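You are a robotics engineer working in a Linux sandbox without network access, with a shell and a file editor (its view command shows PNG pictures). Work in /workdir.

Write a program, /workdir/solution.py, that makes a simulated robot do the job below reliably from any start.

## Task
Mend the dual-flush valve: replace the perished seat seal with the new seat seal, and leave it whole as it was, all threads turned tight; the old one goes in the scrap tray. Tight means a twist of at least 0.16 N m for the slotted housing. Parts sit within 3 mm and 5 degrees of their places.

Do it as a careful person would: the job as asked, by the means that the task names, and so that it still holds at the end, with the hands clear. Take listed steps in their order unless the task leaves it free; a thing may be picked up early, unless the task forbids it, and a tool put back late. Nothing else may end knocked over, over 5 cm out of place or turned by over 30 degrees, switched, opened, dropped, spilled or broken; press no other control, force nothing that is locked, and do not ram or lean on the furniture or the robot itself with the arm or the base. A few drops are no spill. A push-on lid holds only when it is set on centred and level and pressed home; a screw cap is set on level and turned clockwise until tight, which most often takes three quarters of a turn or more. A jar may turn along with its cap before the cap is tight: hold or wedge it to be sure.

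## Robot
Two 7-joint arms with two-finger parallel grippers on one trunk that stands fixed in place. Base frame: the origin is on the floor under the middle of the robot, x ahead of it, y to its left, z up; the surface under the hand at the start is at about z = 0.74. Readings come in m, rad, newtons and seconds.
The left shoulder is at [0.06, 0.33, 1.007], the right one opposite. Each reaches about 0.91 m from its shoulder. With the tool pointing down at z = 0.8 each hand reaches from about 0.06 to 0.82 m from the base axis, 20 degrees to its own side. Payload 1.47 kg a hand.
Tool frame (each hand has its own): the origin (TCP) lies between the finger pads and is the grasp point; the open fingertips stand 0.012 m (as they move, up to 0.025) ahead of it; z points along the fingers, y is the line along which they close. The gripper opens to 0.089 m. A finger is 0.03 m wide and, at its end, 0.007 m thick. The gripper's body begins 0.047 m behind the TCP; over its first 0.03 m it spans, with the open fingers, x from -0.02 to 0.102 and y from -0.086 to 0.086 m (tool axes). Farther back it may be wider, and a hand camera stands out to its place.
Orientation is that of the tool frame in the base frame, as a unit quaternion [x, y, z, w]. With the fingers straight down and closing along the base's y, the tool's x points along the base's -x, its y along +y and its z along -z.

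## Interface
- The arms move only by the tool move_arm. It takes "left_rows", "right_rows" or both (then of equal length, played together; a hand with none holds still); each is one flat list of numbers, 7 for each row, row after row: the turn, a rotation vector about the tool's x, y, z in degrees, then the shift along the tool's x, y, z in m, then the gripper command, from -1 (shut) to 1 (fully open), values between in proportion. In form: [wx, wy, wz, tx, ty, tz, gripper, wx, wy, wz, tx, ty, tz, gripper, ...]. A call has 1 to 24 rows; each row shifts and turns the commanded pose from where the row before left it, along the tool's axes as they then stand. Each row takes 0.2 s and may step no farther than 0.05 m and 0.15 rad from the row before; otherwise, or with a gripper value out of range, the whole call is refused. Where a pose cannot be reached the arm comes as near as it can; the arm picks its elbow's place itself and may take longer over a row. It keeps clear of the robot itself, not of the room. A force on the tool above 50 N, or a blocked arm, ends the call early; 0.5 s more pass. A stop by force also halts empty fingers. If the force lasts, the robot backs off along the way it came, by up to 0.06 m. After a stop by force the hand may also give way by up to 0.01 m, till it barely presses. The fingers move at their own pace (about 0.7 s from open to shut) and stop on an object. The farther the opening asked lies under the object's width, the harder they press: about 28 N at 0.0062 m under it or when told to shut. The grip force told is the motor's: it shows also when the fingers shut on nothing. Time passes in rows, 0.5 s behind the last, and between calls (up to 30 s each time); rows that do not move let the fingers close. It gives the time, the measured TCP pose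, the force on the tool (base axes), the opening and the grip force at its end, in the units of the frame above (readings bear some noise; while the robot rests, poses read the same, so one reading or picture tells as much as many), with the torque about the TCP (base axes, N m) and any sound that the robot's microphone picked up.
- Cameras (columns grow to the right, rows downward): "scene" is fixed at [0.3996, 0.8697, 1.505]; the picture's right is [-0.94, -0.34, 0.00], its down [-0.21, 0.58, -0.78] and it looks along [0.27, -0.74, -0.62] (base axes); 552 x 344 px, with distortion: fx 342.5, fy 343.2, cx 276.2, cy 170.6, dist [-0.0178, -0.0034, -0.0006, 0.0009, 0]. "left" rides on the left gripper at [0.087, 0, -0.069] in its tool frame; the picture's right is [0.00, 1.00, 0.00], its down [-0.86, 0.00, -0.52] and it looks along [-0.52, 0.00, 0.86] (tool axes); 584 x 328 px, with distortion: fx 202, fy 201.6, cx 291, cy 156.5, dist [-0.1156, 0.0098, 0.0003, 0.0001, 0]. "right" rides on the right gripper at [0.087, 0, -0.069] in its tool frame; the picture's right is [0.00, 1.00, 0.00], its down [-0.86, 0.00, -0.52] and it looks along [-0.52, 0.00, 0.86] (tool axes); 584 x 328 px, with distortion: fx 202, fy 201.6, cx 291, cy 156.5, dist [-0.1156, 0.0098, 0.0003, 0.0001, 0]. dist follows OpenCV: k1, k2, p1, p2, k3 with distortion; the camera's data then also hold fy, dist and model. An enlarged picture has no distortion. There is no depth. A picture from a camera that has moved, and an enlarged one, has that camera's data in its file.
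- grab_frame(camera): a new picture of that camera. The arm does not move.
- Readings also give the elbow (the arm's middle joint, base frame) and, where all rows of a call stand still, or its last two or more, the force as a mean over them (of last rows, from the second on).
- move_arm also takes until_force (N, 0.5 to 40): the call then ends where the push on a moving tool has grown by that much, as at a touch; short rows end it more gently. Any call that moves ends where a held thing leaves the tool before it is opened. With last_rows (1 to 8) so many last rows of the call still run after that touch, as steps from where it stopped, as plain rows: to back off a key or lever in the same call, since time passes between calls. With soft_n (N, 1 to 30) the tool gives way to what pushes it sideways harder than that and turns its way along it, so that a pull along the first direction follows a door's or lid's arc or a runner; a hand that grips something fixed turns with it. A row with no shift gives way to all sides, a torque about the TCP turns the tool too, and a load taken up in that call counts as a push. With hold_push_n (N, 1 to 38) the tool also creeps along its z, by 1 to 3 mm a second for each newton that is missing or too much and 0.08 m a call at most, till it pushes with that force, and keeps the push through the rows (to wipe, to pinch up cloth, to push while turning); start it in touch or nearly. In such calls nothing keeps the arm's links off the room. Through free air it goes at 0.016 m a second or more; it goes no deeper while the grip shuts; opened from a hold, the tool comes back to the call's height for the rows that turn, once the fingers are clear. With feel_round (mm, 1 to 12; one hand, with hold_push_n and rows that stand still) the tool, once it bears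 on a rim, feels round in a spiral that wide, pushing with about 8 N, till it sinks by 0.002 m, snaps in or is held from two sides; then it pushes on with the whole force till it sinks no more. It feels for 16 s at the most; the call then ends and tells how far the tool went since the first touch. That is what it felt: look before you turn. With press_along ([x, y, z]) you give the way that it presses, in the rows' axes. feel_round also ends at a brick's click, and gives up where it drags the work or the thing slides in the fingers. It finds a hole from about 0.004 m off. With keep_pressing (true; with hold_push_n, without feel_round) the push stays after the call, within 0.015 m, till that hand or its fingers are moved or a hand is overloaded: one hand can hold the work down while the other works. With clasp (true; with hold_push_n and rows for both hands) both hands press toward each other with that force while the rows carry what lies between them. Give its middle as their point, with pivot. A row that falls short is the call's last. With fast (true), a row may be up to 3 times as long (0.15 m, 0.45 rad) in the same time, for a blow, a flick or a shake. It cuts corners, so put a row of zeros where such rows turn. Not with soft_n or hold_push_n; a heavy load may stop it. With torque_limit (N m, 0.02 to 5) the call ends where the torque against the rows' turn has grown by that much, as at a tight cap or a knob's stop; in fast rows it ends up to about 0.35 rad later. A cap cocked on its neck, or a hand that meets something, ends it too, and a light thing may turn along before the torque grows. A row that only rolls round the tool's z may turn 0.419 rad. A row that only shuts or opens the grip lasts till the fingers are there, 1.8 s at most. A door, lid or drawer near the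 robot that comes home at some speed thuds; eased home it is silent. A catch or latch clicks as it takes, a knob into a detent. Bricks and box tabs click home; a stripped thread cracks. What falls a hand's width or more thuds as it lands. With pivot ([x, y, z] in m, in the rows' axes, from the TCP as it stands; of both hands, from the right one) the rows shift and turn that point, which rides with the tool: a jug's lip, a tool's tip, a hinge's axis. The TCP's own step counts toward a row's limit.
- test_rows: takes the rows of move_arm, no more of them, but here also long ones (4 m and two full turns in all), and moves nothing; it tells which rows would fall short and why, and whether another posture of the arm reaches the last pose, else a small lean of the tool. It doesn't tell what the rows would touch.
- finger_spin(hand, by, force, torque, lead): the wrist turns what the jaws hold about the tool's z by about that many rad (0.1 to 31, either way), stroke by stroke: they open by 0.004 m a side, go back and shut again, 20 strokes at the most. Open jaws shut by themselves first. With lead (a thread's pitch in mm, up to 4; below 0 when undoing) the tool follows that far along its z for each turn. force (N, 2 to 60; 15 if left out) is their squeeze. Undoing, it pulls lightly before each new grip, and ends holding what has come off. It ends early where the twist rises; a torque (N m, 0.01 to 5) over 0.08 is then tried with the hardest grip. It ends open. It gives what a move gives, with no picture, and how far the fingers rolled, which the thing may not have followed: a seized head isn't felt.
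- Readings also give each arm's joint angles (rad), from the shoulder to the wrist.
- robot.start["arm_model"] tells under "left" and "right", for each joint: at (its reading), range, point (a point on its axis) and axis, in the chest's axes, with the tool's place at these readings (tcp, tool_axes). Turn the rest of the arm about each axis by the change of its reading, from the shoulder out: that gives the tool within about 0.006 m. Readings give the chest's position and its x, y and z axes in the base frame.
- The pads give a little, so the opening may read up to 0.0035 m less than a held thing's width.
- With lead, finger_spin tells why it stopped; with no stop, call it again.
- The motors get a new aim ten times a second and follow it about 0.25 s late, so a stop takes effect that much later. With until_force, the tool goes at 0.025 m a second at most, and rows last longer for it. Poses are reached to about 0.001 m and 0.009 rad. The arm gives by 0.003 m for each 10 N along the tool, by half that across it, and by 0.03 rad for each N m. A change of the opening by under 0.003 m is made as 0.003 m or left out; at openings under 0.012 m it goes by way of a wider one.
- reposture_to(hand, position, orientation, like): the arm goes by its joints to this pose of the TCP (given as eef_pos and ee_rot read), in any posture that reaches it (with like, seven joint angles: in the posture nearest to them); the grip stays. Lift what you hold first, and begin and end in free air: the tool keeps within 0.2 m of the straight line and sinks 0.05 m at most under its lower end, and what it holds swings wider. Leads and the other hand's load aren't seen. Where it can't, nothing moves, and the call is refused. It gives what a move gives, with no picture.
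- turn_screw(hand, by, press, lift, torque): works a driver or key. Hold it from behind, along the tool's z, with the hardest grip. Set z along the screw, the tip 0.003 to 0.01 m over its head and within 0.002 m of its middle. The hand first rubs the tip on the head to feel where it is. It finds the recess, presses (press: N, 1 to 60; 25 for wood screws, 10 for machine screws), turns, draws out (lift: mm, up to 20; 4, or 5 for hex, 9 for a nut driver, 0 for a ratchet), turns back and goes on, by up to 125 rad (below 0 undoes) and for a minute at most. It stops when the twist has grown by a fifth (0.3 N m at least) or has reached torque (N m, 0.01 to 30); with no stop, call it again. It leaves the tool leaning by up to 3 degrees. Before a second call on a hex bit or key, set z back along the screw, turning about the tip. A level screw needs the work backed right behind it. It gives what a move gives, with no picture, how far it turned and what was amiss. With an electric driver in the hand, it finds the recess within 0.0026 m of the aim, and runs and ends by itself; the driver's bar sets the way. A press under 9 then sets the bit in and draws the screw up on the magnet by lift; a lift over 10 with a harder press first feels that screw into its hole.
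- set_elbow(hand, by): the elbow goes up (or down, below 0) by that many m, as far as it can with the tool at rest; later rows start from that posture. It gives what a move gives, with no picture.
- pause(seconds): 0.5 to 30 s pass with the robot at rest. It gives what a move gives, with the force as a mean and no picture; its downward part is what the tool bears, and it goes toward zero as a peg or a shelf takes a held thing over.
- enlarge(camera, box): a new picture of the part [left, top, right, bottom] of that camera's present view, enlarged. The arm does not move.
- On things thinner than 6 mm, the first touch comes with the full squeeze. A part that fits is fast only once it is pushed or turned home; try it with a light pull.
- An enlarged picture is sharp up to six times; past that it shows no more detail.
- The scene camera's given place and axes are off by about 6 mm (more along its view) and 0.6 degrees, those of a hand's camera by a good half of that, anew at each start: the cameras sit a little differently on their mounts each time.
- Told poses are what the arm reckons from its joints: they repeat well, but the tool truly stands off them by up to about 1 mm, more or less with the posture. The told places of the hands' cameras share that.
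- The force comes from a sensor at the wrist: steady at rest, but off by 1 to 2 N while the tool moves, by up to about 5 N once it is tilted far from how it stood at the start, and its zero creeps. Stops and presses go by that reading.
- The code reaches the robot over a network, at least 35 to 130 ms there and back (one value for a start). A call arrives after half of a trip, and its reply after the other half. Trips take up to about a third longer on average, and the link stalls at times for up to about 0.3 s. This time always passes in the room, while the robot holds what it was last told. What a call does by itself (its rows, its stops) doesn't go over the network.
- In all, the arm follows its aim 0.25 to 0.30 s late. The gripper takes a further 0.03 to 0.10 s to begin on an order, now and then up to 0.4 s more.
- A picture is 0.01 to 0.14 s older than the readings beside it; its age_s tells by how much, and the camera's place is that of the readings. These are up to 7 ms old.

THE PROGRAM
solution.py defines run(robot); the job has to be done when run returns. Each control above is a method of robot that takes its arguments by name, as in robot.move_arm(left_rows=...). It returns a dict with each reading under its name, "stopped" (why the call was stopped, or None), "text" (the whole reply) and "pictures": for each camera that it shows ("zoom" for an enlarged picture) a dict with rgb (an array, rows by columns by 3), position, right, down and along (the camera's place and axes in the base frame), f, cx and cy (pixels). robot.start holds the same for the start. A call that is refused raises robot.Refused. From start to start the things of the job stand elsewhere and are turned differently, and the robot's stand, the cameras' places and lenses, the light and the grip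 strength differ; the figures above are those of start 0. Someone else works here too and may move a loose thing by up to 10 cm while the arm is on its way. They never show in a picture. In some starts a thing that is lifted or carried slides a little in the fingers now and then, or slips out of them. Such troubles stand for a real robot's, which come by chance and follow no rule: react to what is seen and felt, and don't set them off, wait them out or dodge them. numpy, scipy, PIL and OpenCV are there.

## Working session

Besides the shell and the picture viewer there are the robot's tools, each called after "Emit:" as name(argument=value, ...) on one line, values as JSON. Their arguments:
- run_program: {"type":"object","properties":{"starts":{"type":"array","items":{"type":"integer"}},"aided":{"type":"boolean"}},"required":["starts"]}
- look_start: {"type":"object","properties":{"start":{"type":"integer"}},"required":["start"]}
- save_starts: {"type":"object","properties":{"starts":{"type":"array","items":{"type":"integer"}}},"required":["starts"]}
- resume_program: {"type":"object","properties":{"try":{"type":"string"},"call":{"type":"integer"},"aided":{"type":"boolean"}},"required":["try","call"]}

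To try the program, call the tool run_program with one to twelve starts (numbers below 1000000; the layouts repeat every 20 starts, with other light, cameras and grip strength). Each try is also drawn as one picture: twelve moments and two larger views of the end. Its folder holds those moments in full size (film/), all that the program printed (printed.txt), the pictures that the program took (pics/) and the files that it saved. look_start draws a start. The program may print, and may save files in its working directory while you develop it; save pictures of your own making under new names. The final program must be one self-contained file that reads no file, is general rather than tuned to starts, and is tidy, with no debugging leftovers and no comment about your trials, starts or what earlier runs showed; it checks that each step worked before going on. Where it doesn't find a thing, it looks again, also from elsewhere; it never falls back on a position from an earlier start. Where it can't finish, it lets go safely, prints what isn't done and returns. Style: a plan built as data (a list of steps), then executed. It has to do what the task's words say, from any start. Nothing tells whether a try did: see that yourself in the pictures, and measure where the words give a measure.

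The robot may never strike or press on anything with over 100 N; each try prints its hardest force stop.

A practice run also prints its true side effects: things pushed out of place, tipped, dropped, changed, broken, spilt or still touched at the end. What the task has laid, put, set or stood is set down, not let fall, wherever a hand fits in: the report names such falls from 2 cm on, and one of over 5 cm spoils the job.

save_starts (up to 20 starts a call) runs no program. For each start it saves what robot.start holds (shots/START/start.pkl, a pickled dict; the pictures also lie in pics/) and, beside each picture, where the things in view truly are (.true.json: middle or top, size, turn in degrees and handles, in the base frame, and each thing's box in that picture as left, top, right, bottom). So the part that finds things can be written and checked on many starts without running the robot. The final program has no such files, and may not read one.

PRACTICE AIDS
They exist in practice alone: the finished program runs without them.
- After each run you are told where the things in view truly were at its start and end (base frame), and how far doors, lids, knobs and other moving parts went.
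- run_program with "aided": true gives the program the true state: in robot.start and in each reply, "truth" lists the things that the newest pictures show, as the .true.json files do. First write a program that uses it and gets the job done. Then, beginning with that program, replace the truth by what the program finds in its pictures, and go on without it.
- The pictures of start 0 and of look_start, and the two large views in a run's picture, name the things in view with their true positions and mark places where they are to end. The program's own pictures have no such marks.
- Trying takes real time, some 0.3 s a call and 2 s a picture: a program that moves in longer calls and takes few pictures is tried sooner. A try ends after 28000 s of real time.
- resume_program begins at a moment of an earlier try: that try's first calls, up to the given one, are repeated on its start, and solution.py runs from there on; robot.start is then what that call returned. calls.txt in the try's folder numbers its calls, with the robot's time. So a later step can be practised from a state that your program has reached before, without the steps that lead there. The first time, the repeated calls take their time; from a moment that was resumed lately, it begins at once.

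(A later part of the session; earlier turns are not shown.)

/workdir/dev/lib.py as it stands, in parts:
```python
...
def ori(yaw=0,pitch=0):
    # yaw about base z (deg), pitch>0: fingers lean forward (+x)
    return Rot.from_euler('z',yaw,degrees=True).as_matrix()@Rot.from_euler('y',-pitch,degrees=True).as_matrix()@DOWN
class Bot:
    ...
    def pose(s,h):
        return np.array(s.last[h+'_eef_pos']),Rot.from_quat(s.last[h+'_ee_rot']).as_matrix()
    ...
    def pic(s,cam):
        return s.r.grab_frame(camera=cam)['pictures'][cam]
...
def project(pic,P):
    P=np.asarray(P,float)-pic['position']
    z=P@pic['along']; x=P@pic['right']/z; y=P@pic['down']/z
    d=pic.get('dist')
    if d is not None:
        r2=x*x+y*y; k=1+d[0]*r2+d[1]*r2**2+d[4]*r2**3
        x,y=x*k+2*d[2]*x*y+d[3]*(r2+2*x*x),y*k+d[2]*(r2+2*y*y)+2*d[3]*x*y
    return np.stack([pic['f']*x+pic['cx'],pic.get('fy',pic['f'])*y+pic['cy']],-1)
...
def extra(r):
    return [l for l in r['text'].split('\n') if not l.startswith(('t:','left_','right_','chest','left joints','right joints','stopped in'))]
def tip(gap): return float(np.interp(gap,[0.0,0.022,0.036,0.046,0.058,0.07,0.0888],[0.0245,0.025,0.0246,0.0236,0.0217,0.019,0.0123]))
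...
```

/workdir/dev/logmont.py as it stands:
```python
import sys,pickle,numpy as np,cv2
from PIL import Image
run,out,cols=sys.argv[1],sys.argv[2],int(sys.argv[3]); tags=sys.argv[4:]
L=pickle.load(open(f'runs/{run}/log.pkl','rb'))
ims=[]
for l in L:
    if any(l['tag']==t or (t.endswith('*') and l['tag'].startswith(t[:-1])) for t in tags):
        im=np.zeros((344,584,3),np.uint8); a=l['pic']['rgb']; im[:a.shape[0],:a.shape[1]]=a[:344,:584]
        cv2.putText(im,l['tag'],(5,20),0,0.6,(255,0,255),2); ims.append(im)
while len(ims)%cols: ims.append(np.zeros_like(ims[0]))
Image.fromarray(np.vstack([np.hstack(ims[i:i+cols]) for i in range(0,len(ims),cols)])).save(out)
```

View /tmp/a.png

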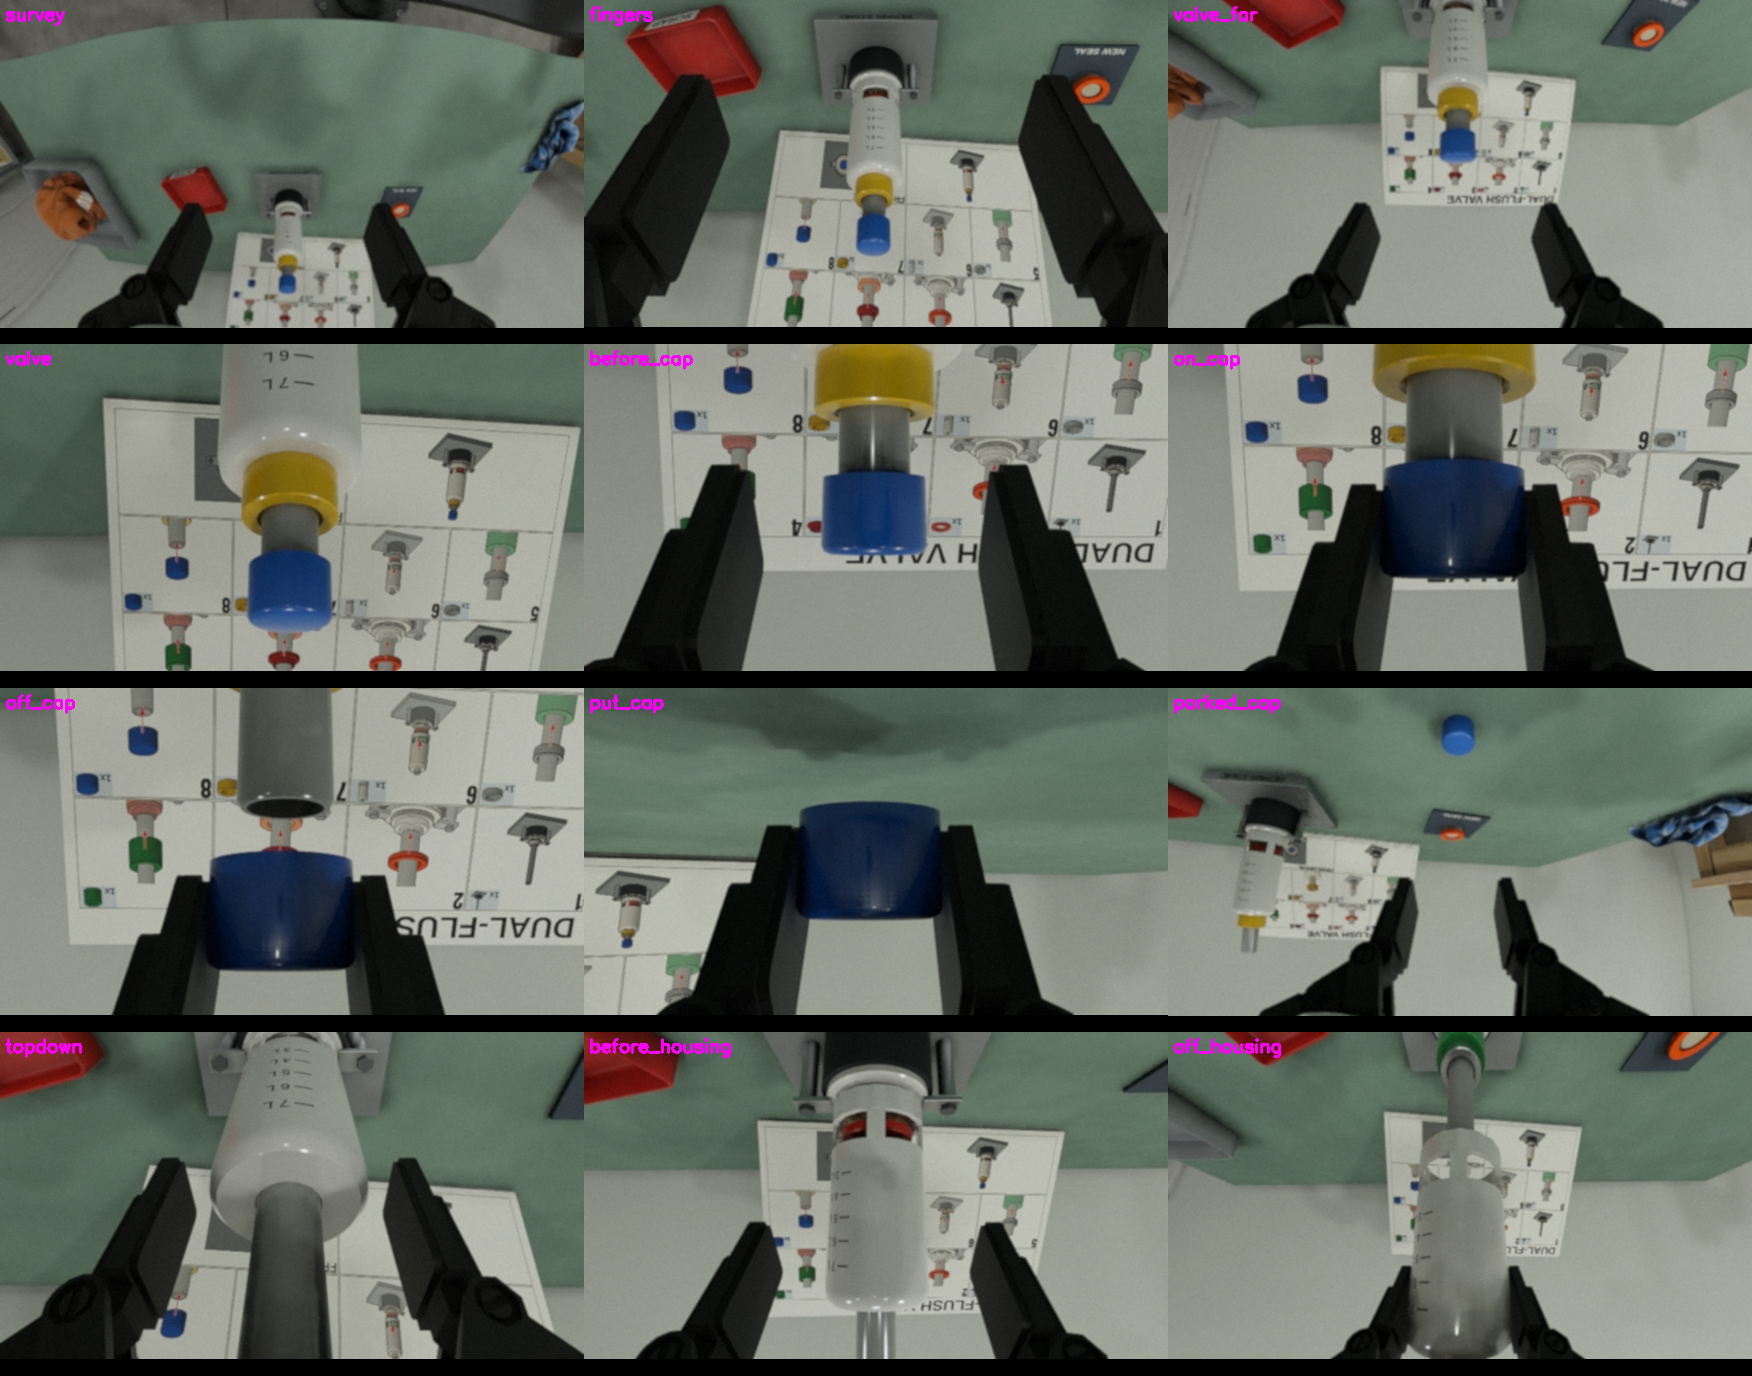

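View /tmp/b.png

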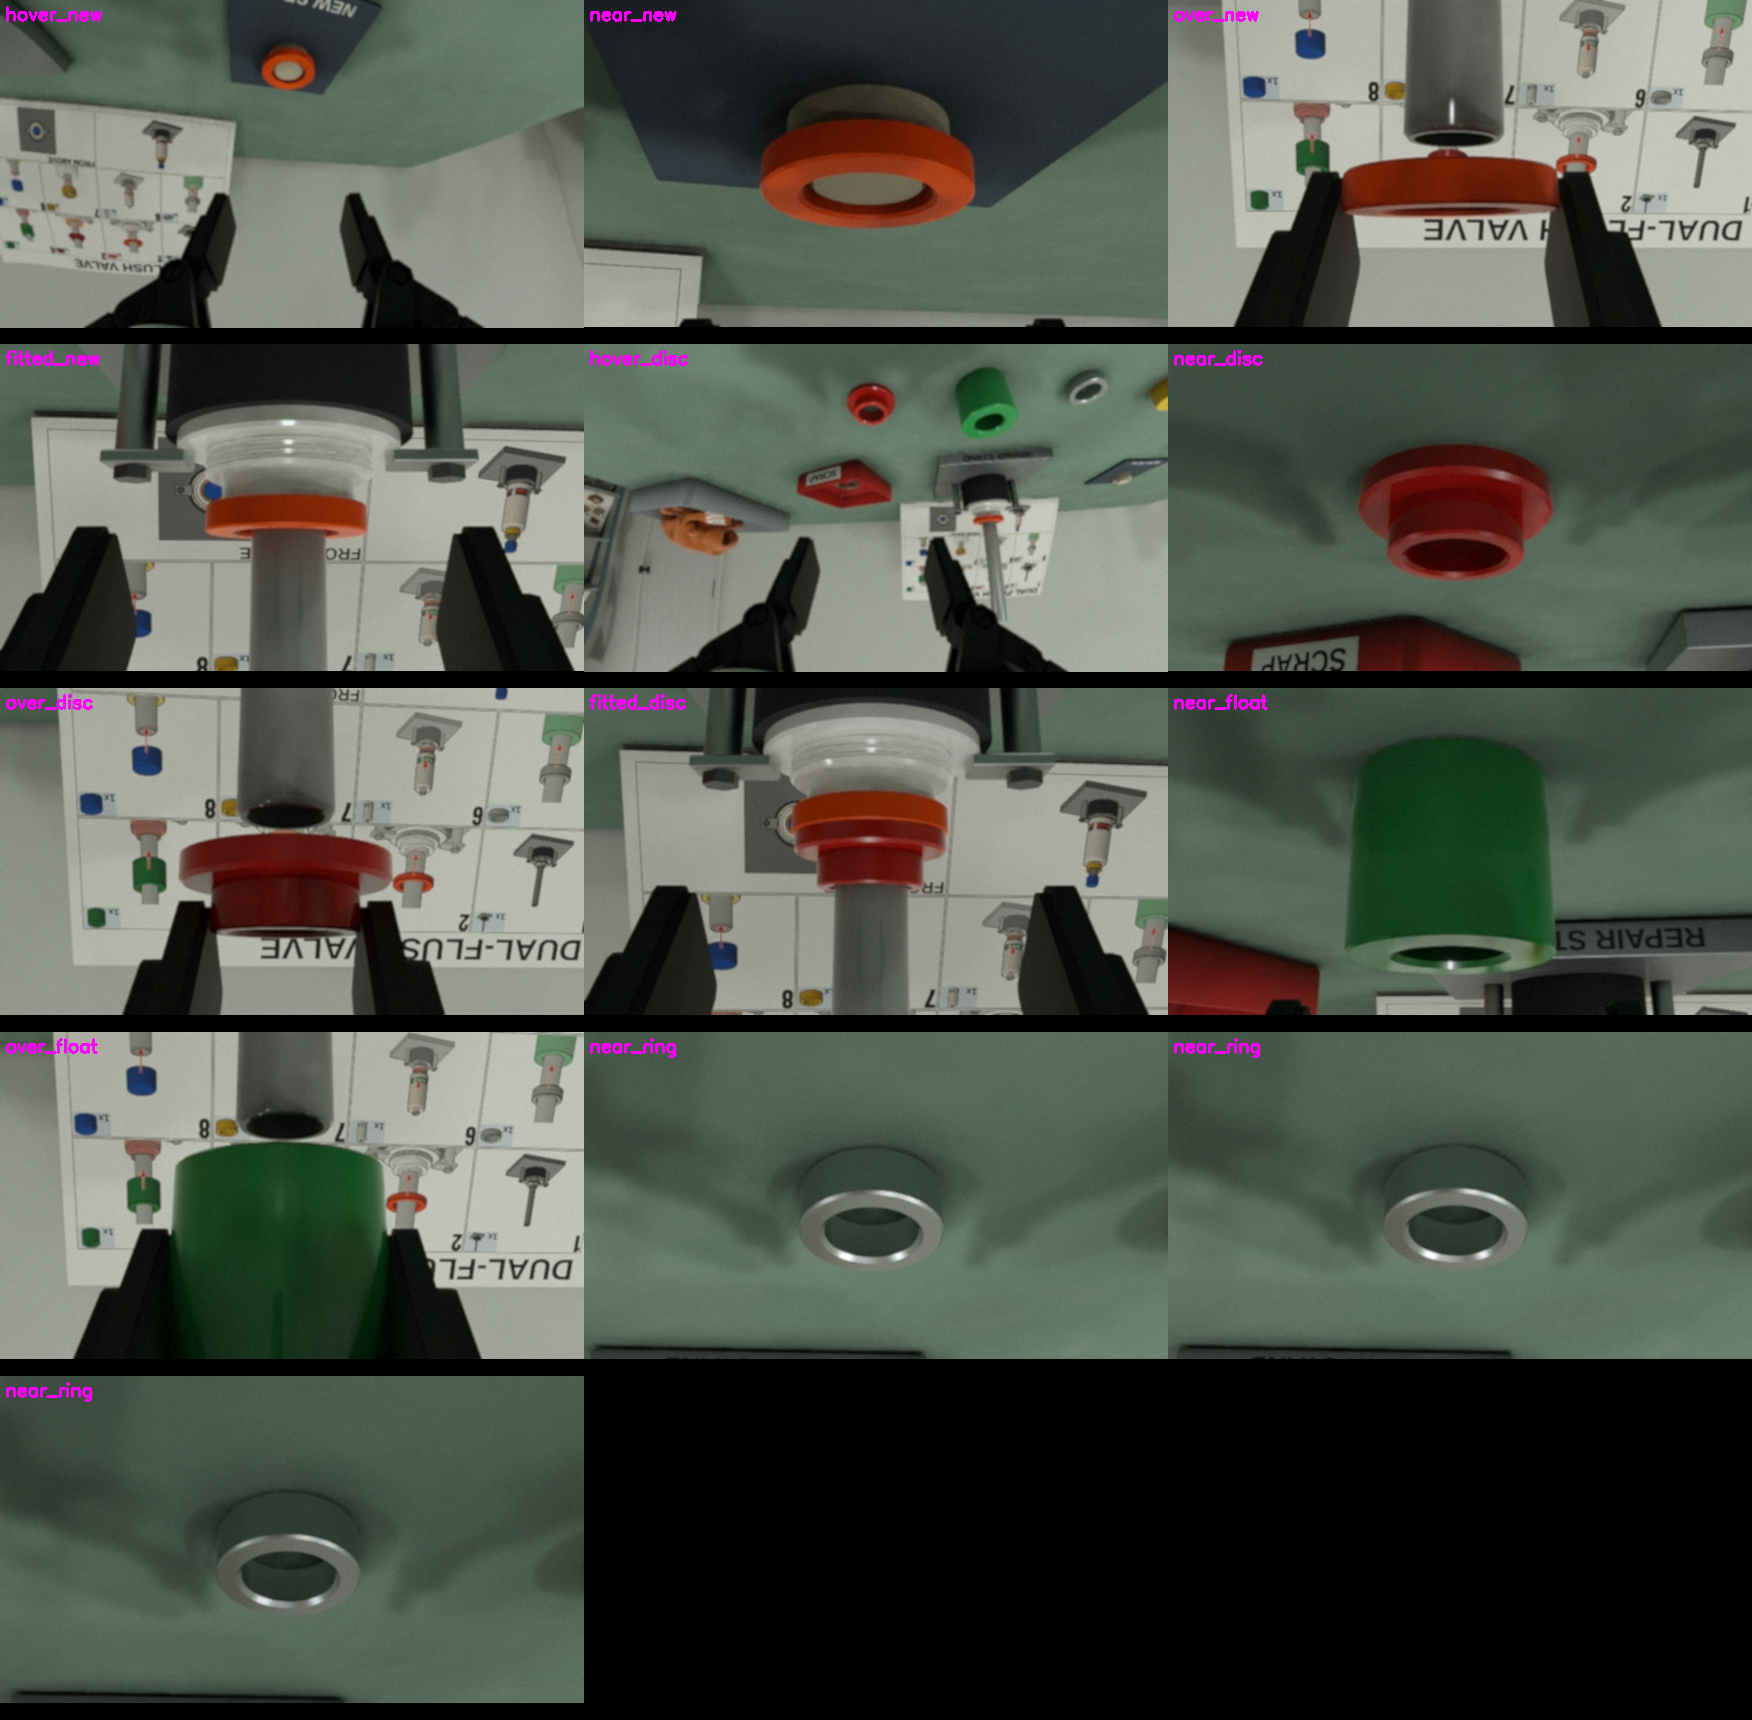

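```bash
cd /workdir; cat lay.py; python3 - <<'E'
import pickle,numpy as np,json
s=pickle.load(open('shots/0/start.pkl','rb'))
print(s.keys())
print(json.dumps(s['arm_model'],default=lambda a:np.round(a,3).tolist())[:2500])
for r in ('014_start13','014_start6'):
    L=pickle.load(open(f'runs/{r}/log.pkl','rb'))
    o=[];
    from scipy.spatial.transform import Rotation as Rot
    for l in L:
        if l['cam']!=l['hand']: continue
        p,R=l['pose']; pic=l['pic']
        C=np.array([pic['right'],pic['down'],pic['along']]).T
        o.append([*(R.T@(np.array(pic['position'])-p)*1e3),*np.degrees(Rot.from_matrix(R.T@C).as_rotvec()),pic['age_s']])
    o=np.array(o); print(np.round(o[:8],2)); print(o.mean(0).round(2),o.std(0).round(2))
E
```

```text
import json,pickle,glob
for s in range(20):
    T={}
    for c in ['scene','left','right']:
        for t in json.load(open(f'shots/{s}/pics/000_{c}.true.json'))['things']:
            T.setdefault(t['name'],t)
    d=pickle.load(open(f'shots/{s}/start.pkl','rb'))
    print(s,'L',d['left_eef_pos'],'R',d['right_eef_pos'],'scene',d['pictures']['scene']['position'], 'chest',d['chest position'])
    for n,t in T.items():
        print('    ',n,t.get('centre',t.get('top')),t['size'],t['yaw'],t.get('foot_top_z'))
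dict_keys(['stopped', 'text', 't', 'left_eef_pos', 'left_ee_rot', 'left_contact_force', 'left_ft_torque', 'left_finger_gap', 'left_gripper_force', 'left_joint angles', 'left_elbow', 'right_eef_pos', 'right_ee_rot', 'right_contact_force', 'right_ft_torque', 'right_finger_gap', 'right_gripper_force', 'right_joint angles', 'right_elbow', 'chest position', 'chest axes', 'pictures', 'arm_model'])
{"left": {"at": [1.36415, -0.71454, -0.64961, 1.80519, -0.43406, 1.90974, -2.45149], "range": [[-3.05433, 3.05433], [-2.02458, 2.05949], [-3.05433, 3.05433], [-0.05236, 3.15905], [-3.05433, 3.05433], [-1.65806, 3.10669], [-3.05433, 3.05433]], "point": [[0.06, 0.33, 0.0], [0.06, 0.33, 0.0], [0.0206, 0.5179, 0.2213], [0.0582, 0.4935, 0.2487], [0.3099, 0.3277, 0.4288], [0.3099, 0.3277, 0.4288], [0.3685, 0.2793, 0.3317]], "axis": [[0.0, 0.0, -1.0], [0.9787, 0.2052, 0.0], [0.1344, -0.6413, -0.7554], [0.6856, 0.6106, -0.3963], [-0.7271, 0.6009, -0.332], [0.637, 0.7709, 0.0004], [0.0002, -0.0006, 1.0]], "slides": [false, false, false, false, false, false, false], "tcp": [0.3685, 0.2794, 0.1819], "tool_axes": [[-1.0, 0.0005, 0.0002], [0.0005, 1.0, 0.0006], [-0.0002, 0.0006, -1.0]]}, "right": {"at": [0.59586, -0.12706, 0.07959, 1.57603, 0.0103, 1.69262, -2.46545], "range": [[-3.05433, 3.05433], [-2.02458, 2.05949], [-3.05433, 3.05433], [-0.05236, 3.15905], [-3.05433, 3.05433], [-1.65806, 3.10669], [-3.05433, 3.05433]], "point": [[0.06, -0.33, 0.0], [0.06, -0.33, 0.0], [0.0293, -0.3508, 0.2906], [0.0699, -0.3183, 0.2973], [0.3272, -0.1108, 0.4157], [0.3272, -0.1108, 0.4157], [0.3865, -0.0632, 0.3187]], "axis": [[0.0, 0.0, 1.0], [-0.5612, 0.8277, 0.0], [-0.1049, -0.0712, 0.9919], [-0.6247, 0.7808, -0.0101], [0.7743, 0.6211, 0.1212], [-0.6257, 0.78, 0.0001], [-0.0002, -0.0001, -1.0]], "slides":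 [false, false, false, false, false, false, false], "tcp": [0.3865, -0.0633, 0.1689], "tool_axes": [[-1.0, 0.0001, 0.0002], [0.0001, 1.0, -0.0001], [-0.0002, -0.0001, -1.0]]}}
[[ 8.710e+01  4.300e-01 -6.970e+01 -2.438e+01 -2.448e+01  8.746e+01
   4.000e-02]
 [ 8.720e+01  4.300e-01 -6.960e+01 -2.442e+01 -2.452e+01  8.744e+01
   3.000e-02]
 [ 8.695e+01  5.200e-01 -6.974e+01 -2.452e+01 -2.447e+01  8.763e+01
   4.000e-02]
 [ 8.710e+01  6.200e-01 -6.960e+01 -2.453e+01 -2.447e+01  8.763e+01
   2.000e-02]
 [ 8.653e+01  2.600e-01 -6.977e+01 -2.438e+01 -2.438e+01  8.757e+01
   2.000e-02]
 [ 8.670e+01  2.500e-01 -6.993e+01 -2.435e+01 -2.441e+01  8.752e+01
   2.000e-02]
 [ 8.672e+01  6.300e-01 -6.993e+01 -2.438e+01 -2.441e+01  8.758e+01
   4.000e-02]
 [ 8.693e+01  3.700e-01 -7.001e+01 -2.431e+01 -2.446e+01  8.760e+01
   2.000e-02]]
[ 8.681e+01  5.800e-01 -6.984e+01 -2.442e+01 -2.442e+01  8.758e+01
  3.000e-02] [0.3  0.34 0.21 0.07 0.06 0.05 0.01]
[[ 8.612e+01  3.100e-01 -6.994e+01 -2.440e+01 -2.442e+01  8.757e+01
   2.000e-02]
 [ 8.602e+01  2.100e-01 -7.004e+01 -2.439e+01 -2.443e+01  8.760e+01
   5.000e-02]
 [ 8.645e+01  1.100e-01 -6.922e+01 -2.462e+01 -2.447e+01  8.759e+01
   4.000e-02]
 [ 8.630e+01  2.100e-01 -6.909e+01 -2.471e+01 -2.452e+01  8.759e+01
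   5.000e-02]
 [ 8.585e+01 -2.000e-02 -6.935e+01 -2.440e+01 -2.436e+01  8.757e+01
   4.000e-02]
 [ 8.592e+01  1.800e-01 -6.941e+01 -2.446e+01 -2.431e+01  8.754e+01
   2.000e-02]
 [ 8.585e+01  3.800e-01 -6.935e+01 -2.439e+01 -2.440e+01  8.757e+01
   3.000e-02]
 [ 8.595e+01  1.000e-02 -6.960e+01 -2.438e+01 -2.436e+01  8.758e+01
   2.000e-02]]
[ 8.605e+01  3.700e-01 -6.944e+01 -2.446e+01 -2.441e+01  8.760e+01
  3.000e-02] [0.16 0.22 0.21 0.07 0.06 0.04 0.01]
```

```bash
cd /workdir; python3 - <<'E'
import json,pickle,numpy as np
SH={'left':np.array([0.06,0.33]),'right':np.array([0.06,-0.33])}
for s in range(20):
    T={}
    for c in ['scene','left','right']:
        for t in json.load(open(f'shots/{s}/pics/000_{c}.true.json'))['things']:
            T.setdefault(t['name'],t)
    d=pickle.load(open(f'shots/{s}/start.pkl','rb'))
    V=np.array(T['top cap']['centre'][:2]);N=np.array(T['new seat seal']['centre'][:2]);S=np.array(T['scrap']['top'][:2])
    print(s,V,N,S,'yaw',T['scrap']['yaw'],{h:[round(float(np.linalg.norm(q-SH[h])),2) for q in (V,N,S)] for h in SH},round(d['left_joint angles'][6],1),round(d['right_joint angles'][6],1),np.round(d['chest position'],3))
E
```

```text
0 [0.61 0.16] [0.623 0.455] [ 0.612 -0.101] yaw -57.0 {'left': [0.58, 0.58, 0.7], 'right': [0.74, 0.97, 0.6]} -2.5 -2.5 [0.    0.    1.007]
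1 [ 0.66 -0.19] [0.684 0.12 ] [ 0.666 -0.514] yaw -127.0 {'left': [0.79, 0.66, 1.04], 'right': [0.62, 0.77, 0.63]} -2.4 -2.4 [-0.    -0.     1.007]
2 [ 0.61 -0.04] [0.599 0.245] [ 0.649 -0.351] yaw -115.0 {'left': [0.66, 0.55, 0.9], 'right': [0.62, 0.79, 0.59]} -2.4 -2.4 [0.    0.    1.007]
3 [ 0.61 -0.04] [0.608 0.276] [ 0.659 -0.313] yaw -70.0 {'left': [0.66, 0.55, 0.88], 'right': [0.62, 0.82, 0.6]} -2.5 -2.4 [-0.    -0.     1.007]
4 [ 0.66 -0.19] [0.676 0.093] [ 0.68  -0.416] yaw -89.0 {'left': [0.79, 0.66, 0.97], 'right': [0.62, 0.75, 0.63]} -2.5 -2.4 [ 0.    -0.     1.007]
5 [0.61 0.16] [0.623 0.428] [ 0.593 -0.108] yaw -75.0 {'left': [0.58, 0.57, 0.69], 'right': [0.74, 0.94, 0.58]} -2.5 -2.4 [ 0.    -0.     1.007]
6 [ 0.61 -0.34] [ 0.654 -0.029] [ 0.592 -0.584] yaw -75.0 {'left': [0.87, 0.69, 1.06], 'right': [0.55, 0.67, 0.59]} -2.2 2.5 [ 0.    -0.     1.007]
7 [0.61 0.06] [0.642 0.372] [ 0.657 -0.233] yaw -59.0 {'left': [0.61, 0.58, 0.82], 'right': [0.67, 0.91, 0.6]} -2.4 -2.4 [ 0.    -0.     1.007]
8 [ 0.66 -0.09] [0.659 0.198] [ 0.647 -0.344] yaw -64.0 {'left': [0.73, 0.61, 0.89], 'right': [0.65, 0.8, 0.59]} -2.5 -2.4 [-0.    -0.     1.007]
9 [ 0.61 -0.04] [0.634 0.261] [ 0.617 -0.266] yaw -74.0 {'left': [0.66, 0.58, 0.82], 'right': [0.62, 0.82, 0.56]} -2.4 -2.4 [-0.     0.     1.007]
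10 [ 0.66 -0.19] [0.651 0.123] [ 0.672 -0.462] yaw -83.0 {'left': [0.79, 0.63, 1.0], 'right': [0.62, 0.74, 0.63]} -2.3 -2.4 [-0.    -0.     1.007]
11 [0.61 0.06] [0.625 0.311] [ 0.628 -0.193] yaw -88.0 {'left': [0.61, 0.57, 0.77], 'right': [0.67, 0.85, 0.58]} -2.4 -2.5 [-0.     0.     1.007]
12 [0.61 0.26] [0.623 0.573] [0.673 0.003] yaw -80.0 {'left': [0.55, 0.61, 0.69], 'right': [0.81, 1.06, 0.7]} -2.4 -2.2 [-0.    -0.     1.007]
13 [0.71 0.16] [0.723 0.448] [ 0.703 -0.156] yaw -112.0 {'left': [0.67, 0.67, 0.81], 'right': [0.81, 1.02, 0.67]} -2.4 -2.3 [0.    0.    1.007]
14 [ 0.61 -0.04] [0.597 0.278] [ 0.653 -0.28 ] yaw -89.0 {'left': [0.66, 0.54, 0.85], 'right': [0.62, 0.81, 0.6]} -2.4 -2.4 [ 0.    -0.     1.007]
15 [ 0.66 -0.09] [0.664 0.16 ] [ 0.686 -0.385] yaw -80.0 {'left': [0.73, 0.63, 0.95], 'right': [0.65, 0.78, 0.63]} -2.5 -2.4 [ 0.    -0.     1.007]
16 [ 0.61 -0.09] [0.613 0.221] [ 0.605 -0.351] yaw -94.0 {'left': [0.69, 0.56, 0.87], 'right': [0.6, 0.78, 0.55]} -2.5 -2.4 [-0.    -0.     1.007]
17 [ 0.66 -0.09] [0.696 0.205] [ 0.647 -0.354] yaw -95.0 {'left': [0.73, 0.65, 0.9], 'right': [0.65, 0.83, 0.59]} -2.4 -2.4 [0.    0.    1.007]
18 [0.61 0.01] [0.646 0.307] [ 0.594 -0.237] yaw -67.0 {'left': [0.64, 0.59, 0.78], 'right': [0.65, 0.87, 0.54]} -2.4 -2.4 [-0.     0.     1.007]
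19 [ 0.66 -0.19] [0.658 0.099] [ 0.641 -0.515] yaw -76.0 {'left': [0.79, 0.64, 1.03], 'right': [0.62, 0.74, 0.61]} -2.3 -2.4 [ 0.    -0.     1.007]
```

```bash
cd /workdir; cat > dev/e11.py <<'E'
def run(robot):
    b=Bot(robot); h='left'; SH=np.array([0.06,0.33])
    b.go('right',[0.30,-0.45,1.15],ori(0))
    def go(p,off):
        d=np.array(p[:2])-SH; R=ori(np.degrees(np.arctan2(d[1],d[0]))+off,42)
        r=b.go(h,p,R); ex=[e[:150] for e in extra(r) if 'stops so far' not in e]
        print(off,p,np.round(r['left_joint angles'],2).tolist(),np.round(r['left_elbow'],2).tolist(),ex)
        if ex: b.cmd[h]=b.pose(h)
    rows=b.rows(h,[0.6,0.2,1.1],ori(0,42),step=1)
    r=robot.test_rows(left_rows=[float(x) for q in rows for x in q]); print(r.keys(),r['text'])
    r=robot.test_rows(left_rows=[0,0,0,-0.8,0,0,1]); print(r['text'])
    for off in (20,32):
        for p in ([0.6,0.16,1.06],[0.42,0.0,1.06],[0.42,0.0,0.78],[0.42,0.0,1.06],[0.71,0.16,1.06],[0.70,-0.16,1.06],[0.72,0.45,1.06],[0.5,0.55,1.06],[0.5,0.55,0.79],[0.47,0.33,0.79],[0.47,0.33,1.1],[0.42,-0.2,1.06],[0.42,-0.2,0.78],[0.42,-0.2,1.06],[0.61,0.26,1.12]):
            go(p,off)
E
cat dev/lib.py dev/e11.py > solution.py
```

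```text
(no output)
```

Emit:
run_program(starts=[0])

```text
start 0: the program ran to its end; ended at 82 s after 33 calls; force stops 0; side effects: none; picture: runs/015_start0/film.png
truly, at the start (base frame, m): new seat seal middle [0.623, 0.455, 0.76], turned -83.0 degrees; stop collar middle [0.61, 0.16, 0.934], turned -90.0 degrees; slotted housing middle [0.61, 0.16, 0.865], turned -90.0 degrees; top cap middle [0.61, 0.16, 0.974], turned -90.0 degrees; perished seat seal middle [0.61, 0.16, 0.825], turned -90.0 degrees; scrap top [0.612, -0.101, 0.744], turned -57.0 degrees
truly, at the end (base frame, m): new seat seal middle [0.623, 0.455, 0.76], turned -83.0 degrees; stop collar middle [0.61, 0.16, 0.934], turned -90.0 degrees; slotted housing middle [0.61, 0.16, 0.865], turned -90.0 degrees; top cap middle [0.61, 0.16, 0.974], turned -90.0 degrees; perished seat seal middle [0.61, 0.16, 0.825], turned -90.0 degrees; scrap top [0.612, -0.101, 0.744], turned -57.0 degrees; repair stand middle [0.61, 0.16, 0.859], turned -90.0 degrees; dual-flush valve leaflet middle [0.883, 0.263, 0.873], turned -91.0 degrees; new seal board middle [0.613, 0.454, 0.75], turned -83.0 degrees
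09, 0.43, 1.29] []
20 [0.42, 0.0, 0.78] [1.28, 0.35, -0.52, 2.31, -2.43, 0.2, -0.3] [0.13, 0.2, 1.27] []
20 [0.42, 0.0, 1.06] [1.64, -0.52, -0.71, 2.37, -1.08, 0.75, -1.98] [0.1, 0.44, 1.28] []
20 [0.71, 0.16, 1.06] [1.18, 0.38, -0.99, 1.79, 0.07, 0.45, -2.76] [0.15, 0.22, 1.27] []
20 [0.7, -0.16, 1.06] [1.02, 0.85, -0.61, 0.95, 0.22, 0.75, -2.8] [0.22, 0.13, 1.17] []
20 [0.72, 0.45, 1.06] [0.81, 0.41, -1.06, 1.81, 0.16, 0.44, -2.82] [0.19, 0.26, 1.27] []
20 [0.5, 0.55, 1.06] [1.95, 0.52, -2.39, 2.45, 0.18, 0.39, -2.86] [0.05, 0.21, 1.28] []
20 [0.5, 0.55, 0.79] [0.59, 0.61, -0.96, 2.63, -0.09, -0.48, -2.35] [0.24, 0.26, 1.23] []
20 [0.47, 0.33, 0.79] [1.25, 0.51, -1.01, 2.9, 0.11, -0.61, -2.48] [0.16, 0.19, 1.25] []
20 [0.47, 0.33, 1.1] [2.64, 0.83, -2.63, 2.57, 0.24, 0.63, -2.94] [-0.09, 0.22, 1.24] []
20 [0.42, -0.2, 1.06] [2.17, 0.34, -1.25, 1.92, 0.09, 0.42, -2.78] [0.04, 0.21, 1.28] []
20 [0.42, -0.2, 0.78] [1.58, 0.78, -0.59, 2.07, 0.07, -0.23, -2.57] [0.09, 0.09, 1.19] []
20 [0.42, -0.2, 1.06] [2.06, 0.26, -1.11, 1.93, -0.11, 0.42, -2.64] [0.06, 0.22, 1.28] []
20 [0.61, 0.26, 1.12] [2.59, 0.27, -2.46, 2.12, -0.18, 0.54, -2.63] [0.04, 0.28, 1.3] []
32 [0.6, 0.16, 1.06] [2.43, 0.18, -2.08, 2.12, -0.52, 0.56, -2.12] [0.07, 0.28, 1.3] []
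32 [0.42, 0.0, 1.06] [3.03, 0.57, -2.25, 2.4, 0.04, 0.5, -2.52] [-0.06, 0.27, 1.27] []
32 [0.42, 0.0, 0.78] [1.99, 0.74, -1.06, 2.59, -0.08, -0.31, -2.03] [0.02, 0.11, 1.21] []
32 [0.42, 0.0, 1.06] [3.04, 0.56, -2.26, 2.4, 0.03, 0.5, -2.52] [-0.06, 0.28, 1.27] []
32 [0.71, 0.16, 1.06] [1.23, 0.46, -1.05, 1.72, -0.06, 0.57, -2.44] [0.15, 0.2, 1.26] []
32 [0.7, -0.16, 1.06] [1.01, 0.96, -0.65, 0.75, 0.12, 0.92, -2.51] [0.23, 0.12, 1.14] []
32 [0.72, 0.45, 1.06] [0.85, 0.48, -1.12, 1.73, 0.01, 0.57, -2.48] [0.2, 0.24, 1.26] []
32 [0.5, 0.55, 1.06] [1.86, 0.54, -2.29, 2.39, -0.04, 0.51, -2.47] [0.06, 0.2, 1.28] []
32 [0.5, 0.55, 0.79] [0.81, 0.72, -1.13, 2.59, -0.18, -0.28, -1.96] [0.24, 0.21, 1.21] []
32 [0.47, 0.33, 0.79] [1.57, 0.69, -1.25, 2.86, -0.02, -0.35, -2.02] [0.11, 0.13, 1.22] []
32 [0.47, 0.33, 1.1] [2.6, 0.82, -2.55, 2.52, 0.06, 0.7, -2.59] [-0.08, 0.21, 1.24] []
32 [0.42, -0.2, 1.06] [2.21, 0.5, -1.32, 1.84, 0.1, 0.54, -2.54] [0.01, 0.18, 1.26] []
32 [0.42, -0.2, 0.78] [1.8, 0.89, -0.77, 2.0, 0.29, -0.05, -2.45] [0.04, 0.08, 1.16] []
32 [0.42, -0.2, 1.06] [2.22, 0.49, -1.32, 1.85, 0.1, 0.54, -2.55] [0.01, 0.18, 1.26] []
32 [0.61, 0.26, 1.12] [2.15, 0.4, -2.05, 2.06, -0.07, 0.65, -2.48] [0.05, 0.23, 1.29] []
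```

```bash
cd /workdir; head -8 runs/015_start0/printed.txt | cut -c1-600
```

```text
dict_keys(['stopped', 'text', 'every row is in reach', 'pictures']) every row is in reach
left hand would fall short: row 1 (row 1: the arm is stretched; short by 0.549 m and 0.0 rad; no clear posture reaches the last pose from here)
20 [0.6, 0.16, 1.06] [1.5, -0.24, -1.07, 2.14, -0.93, 0.61, -2.08] [0.1, 0.38, 1.3] []
20 [0.42, 0.0, 1.06] [1.56, -0.48, -0.65, 2.38, -1.04, 0.71, -2.0] [0.09, 0.43, 1.29] []
20 [0.42, 0.0, 0.78] [1.28, 0.35, -0.52, 2.31, -2.43, 0.2, -0.3] [0.13, 0.2, 1.27] []
20 [0.42, 0.0, 1.06] [1.64, -0.52, -0.71, 2.37, -1.08, 0.75, -1.98] [0.1, 0.44, 1.28] []
20 [0.71, 0.16, 1.06] [1.18, 0.38, -0.99, 1.79, 0.07, 0.45, -2.76] [0.15, 0.22, 1.27] []
20 [0.7, -0.16, 1.06] [1.02, 0.85, -0.61, 0.95, 0.22, 0.75, -2.8] [0.22, 0.13, 1.17] []
```

```bash
cd /workdir; python3 - <<'E'
import pickle,numpy as np,cv2,sys
sys.path.insert(0,'dev')
from lib import *
from PIL import Image
out=[]
for r,tag in (('014_start13','fingers'),('014_start6','before_cap')):
    L=pickle.load(open(f'runs/{r}/log.pkl','rb'))
    l=[l for l in L if l['tag']==tag][0]; pic=l['pic']; p,R=l['pose']; g=l['gap']; print(g,pic['f'],pic['cx'],pic['cy'])
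    im=(255*(pic['rgb']/255.)**0.55).astype(np.uint8); im=cv2.resize(im,None,fx=2.6,fy=2.6,interpolation=cv2.INTER_CUBIC)
    e=tip(g)
    for s in (-1,1):
        pts=[(0.015,g/2+0.007,e-0.02),(0.015,g/2+0.007,e),(0.015,g/2,e),(-0.015,g/2,e),(-0.015,g/2,e-0.04)]
        uv=(project(pic,[p+R@[x,s*y,z] for x,y,z in pts])+0.5)*2.6-0.5
        cv2.polylines(im,[(uv*16).astype(np.int32)],False,(255,0,0),1,cv2.LINE_AA,4)
    out.append(im)
Image.fromarray(np.vstack(out)).save('/tmp/a.png')
E
```

```text
0.0888 375.4 290.9 -10.4
0.0472 564.5 295.1 27.5
```

View /tmp/a.png

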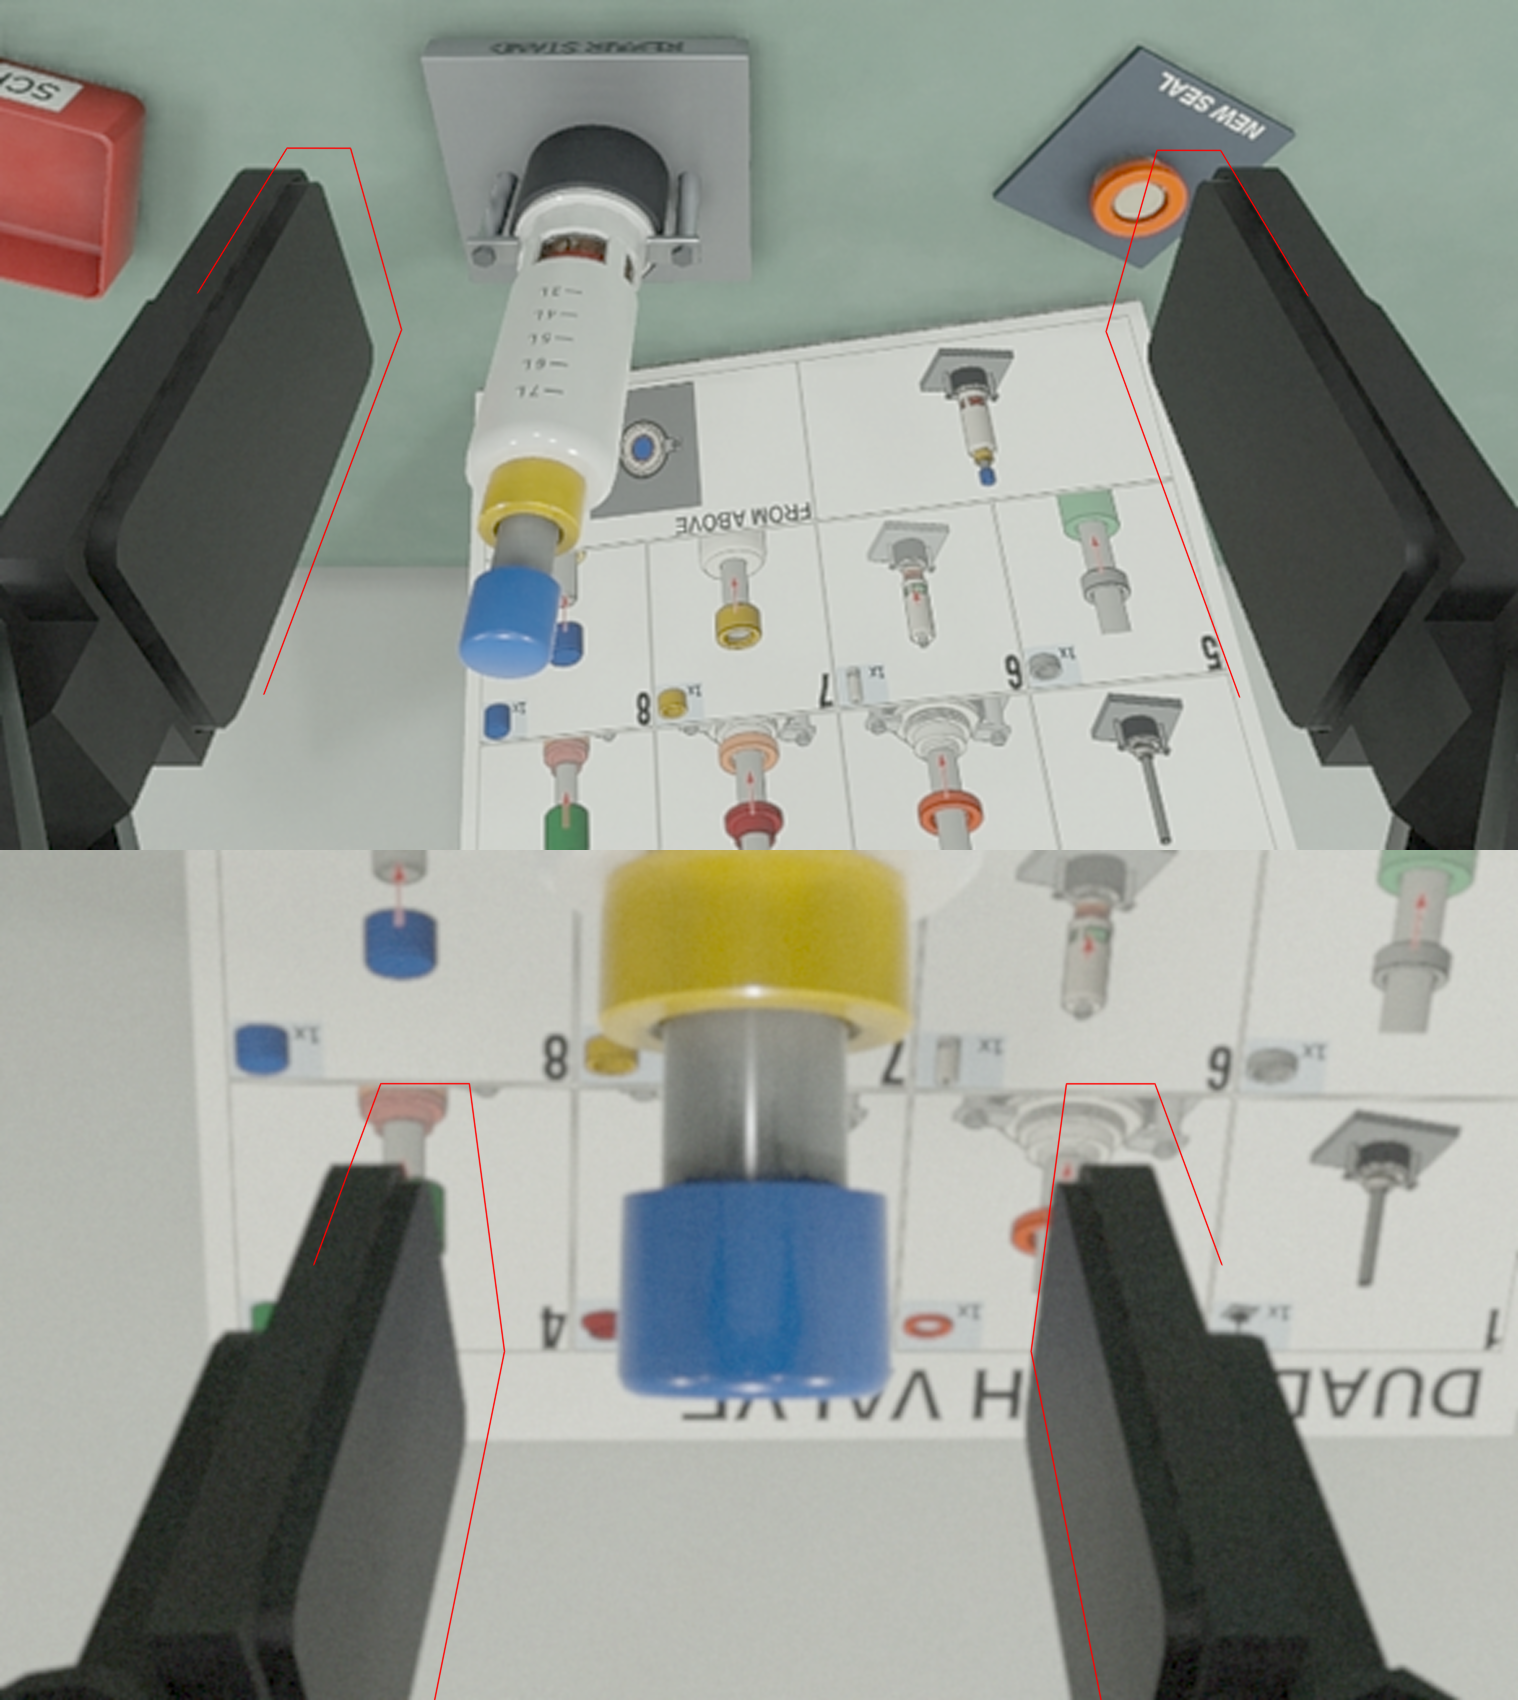

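```bash
cd /workdir; python3 - <<'E'
import pickle,numpy as np,cv2,sys,json
sys.path.insert(0,'dev')
from lib import *
from PIL import Image
ims=[]
for s in range(20):
    d=pickle.load(open(f'shots/{s}/start.pkl','rb'))
    row=[]
    for c in ('left','right','scene'):
        pic=d['pictures'][c]
        u,v=project(pic,[[0.42,d[(c if c!='scene' else 'left')+'_eef_pos'][1]*(c!='scene'),0.74]])[0].astype(int)
        row.append(np.median(pic['rgb'][max(v-15,0):v+15,max(u-40,0):u+40].reshape(-1,3),0).astype(int).tolist())
    print(s,row,round(d['pictures']['left']['f']),round(d['pictures']['right']['f']))
    ims.append(cv2.resize(d['pictures']['left' if s%2 else 'right']['rgb'],(438,246),interpolation=cv2.INTER_AREA))
Image.fromarray(np.vstack([np.hstack(ims[i:i+4]) for i in range(0,20,4)])).save('/tmp/a.png')
E
python3 dev/logmont.py 014_start13 /tmp/b.png 3 '*_ring' before_ring on_ring off_ring put_ring parked_ring off_collar off_old on_old put_old tray parked_old put_housing parked_housing on_housing off_float
```

```text
0 [[84, 100, 86], [114, 134, 117], [89, 104, 92]] 202 202
1 [[99, 120, 109], [64, 83, 81], [95, 116, 109]] 202 202
2 [[99, 118, 100], [98, 113, 96], [97, 112, 96]] 202 202
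3 [[87, 101, 89], [94, 112, 97], [85, 100, 84]] 202 202
4 [[94, 114, 105], [101, 123, 111], [98, 117, 104]] 202 202
5 [[121, 146, 131], [125, 147, 134], [135, 139, 137]] 202 202
6 [[116, 141, 120], [78, 94, 79], [96, 116, 100]] 202 202
7 [[99, 118, 97], [94, 115, 100], [150, 148, 141]] 202 202
8 [[108, 131, 117], [103, 125, 108], [117, 139, 118]] 202 202
9 [[102, 117, 101], [77, 88, 73], [94, 111, 94]] 202 202
10 [[105, 133, 120], [74, 91, 80], [119, 123, 120]] 202 202
11 [[92, 108, 95], [129, 146, 129], [207, 219, 227]] 202 202
12 [[96, 106, 81], [84, 101, 82], [67, 84, 69]] 202 202
13 [[95, 117, 102], [116, 138, 122], [96, 118, 103]] 202 202
14 [[122, 141, 127], [101, 116, 103], [109, 128, 112]] 202 202
15 [[107, 126, 111], [88, 102, 86], [139, 146, 134]] 202 202
16 [[112, 137, 126], [98, 118, 102], [108, 130, 118]] 202 202
17 [[111, 142, 139], [86, 107, 102], [102, 124, 116]] 202 202
18 [[105, 125, 124], [83, 101, 91], [90, 106, 91]] 202 202
19 [[98, 117, 109], [80, 102, 98], [144, 156, 154]] 202 202
```

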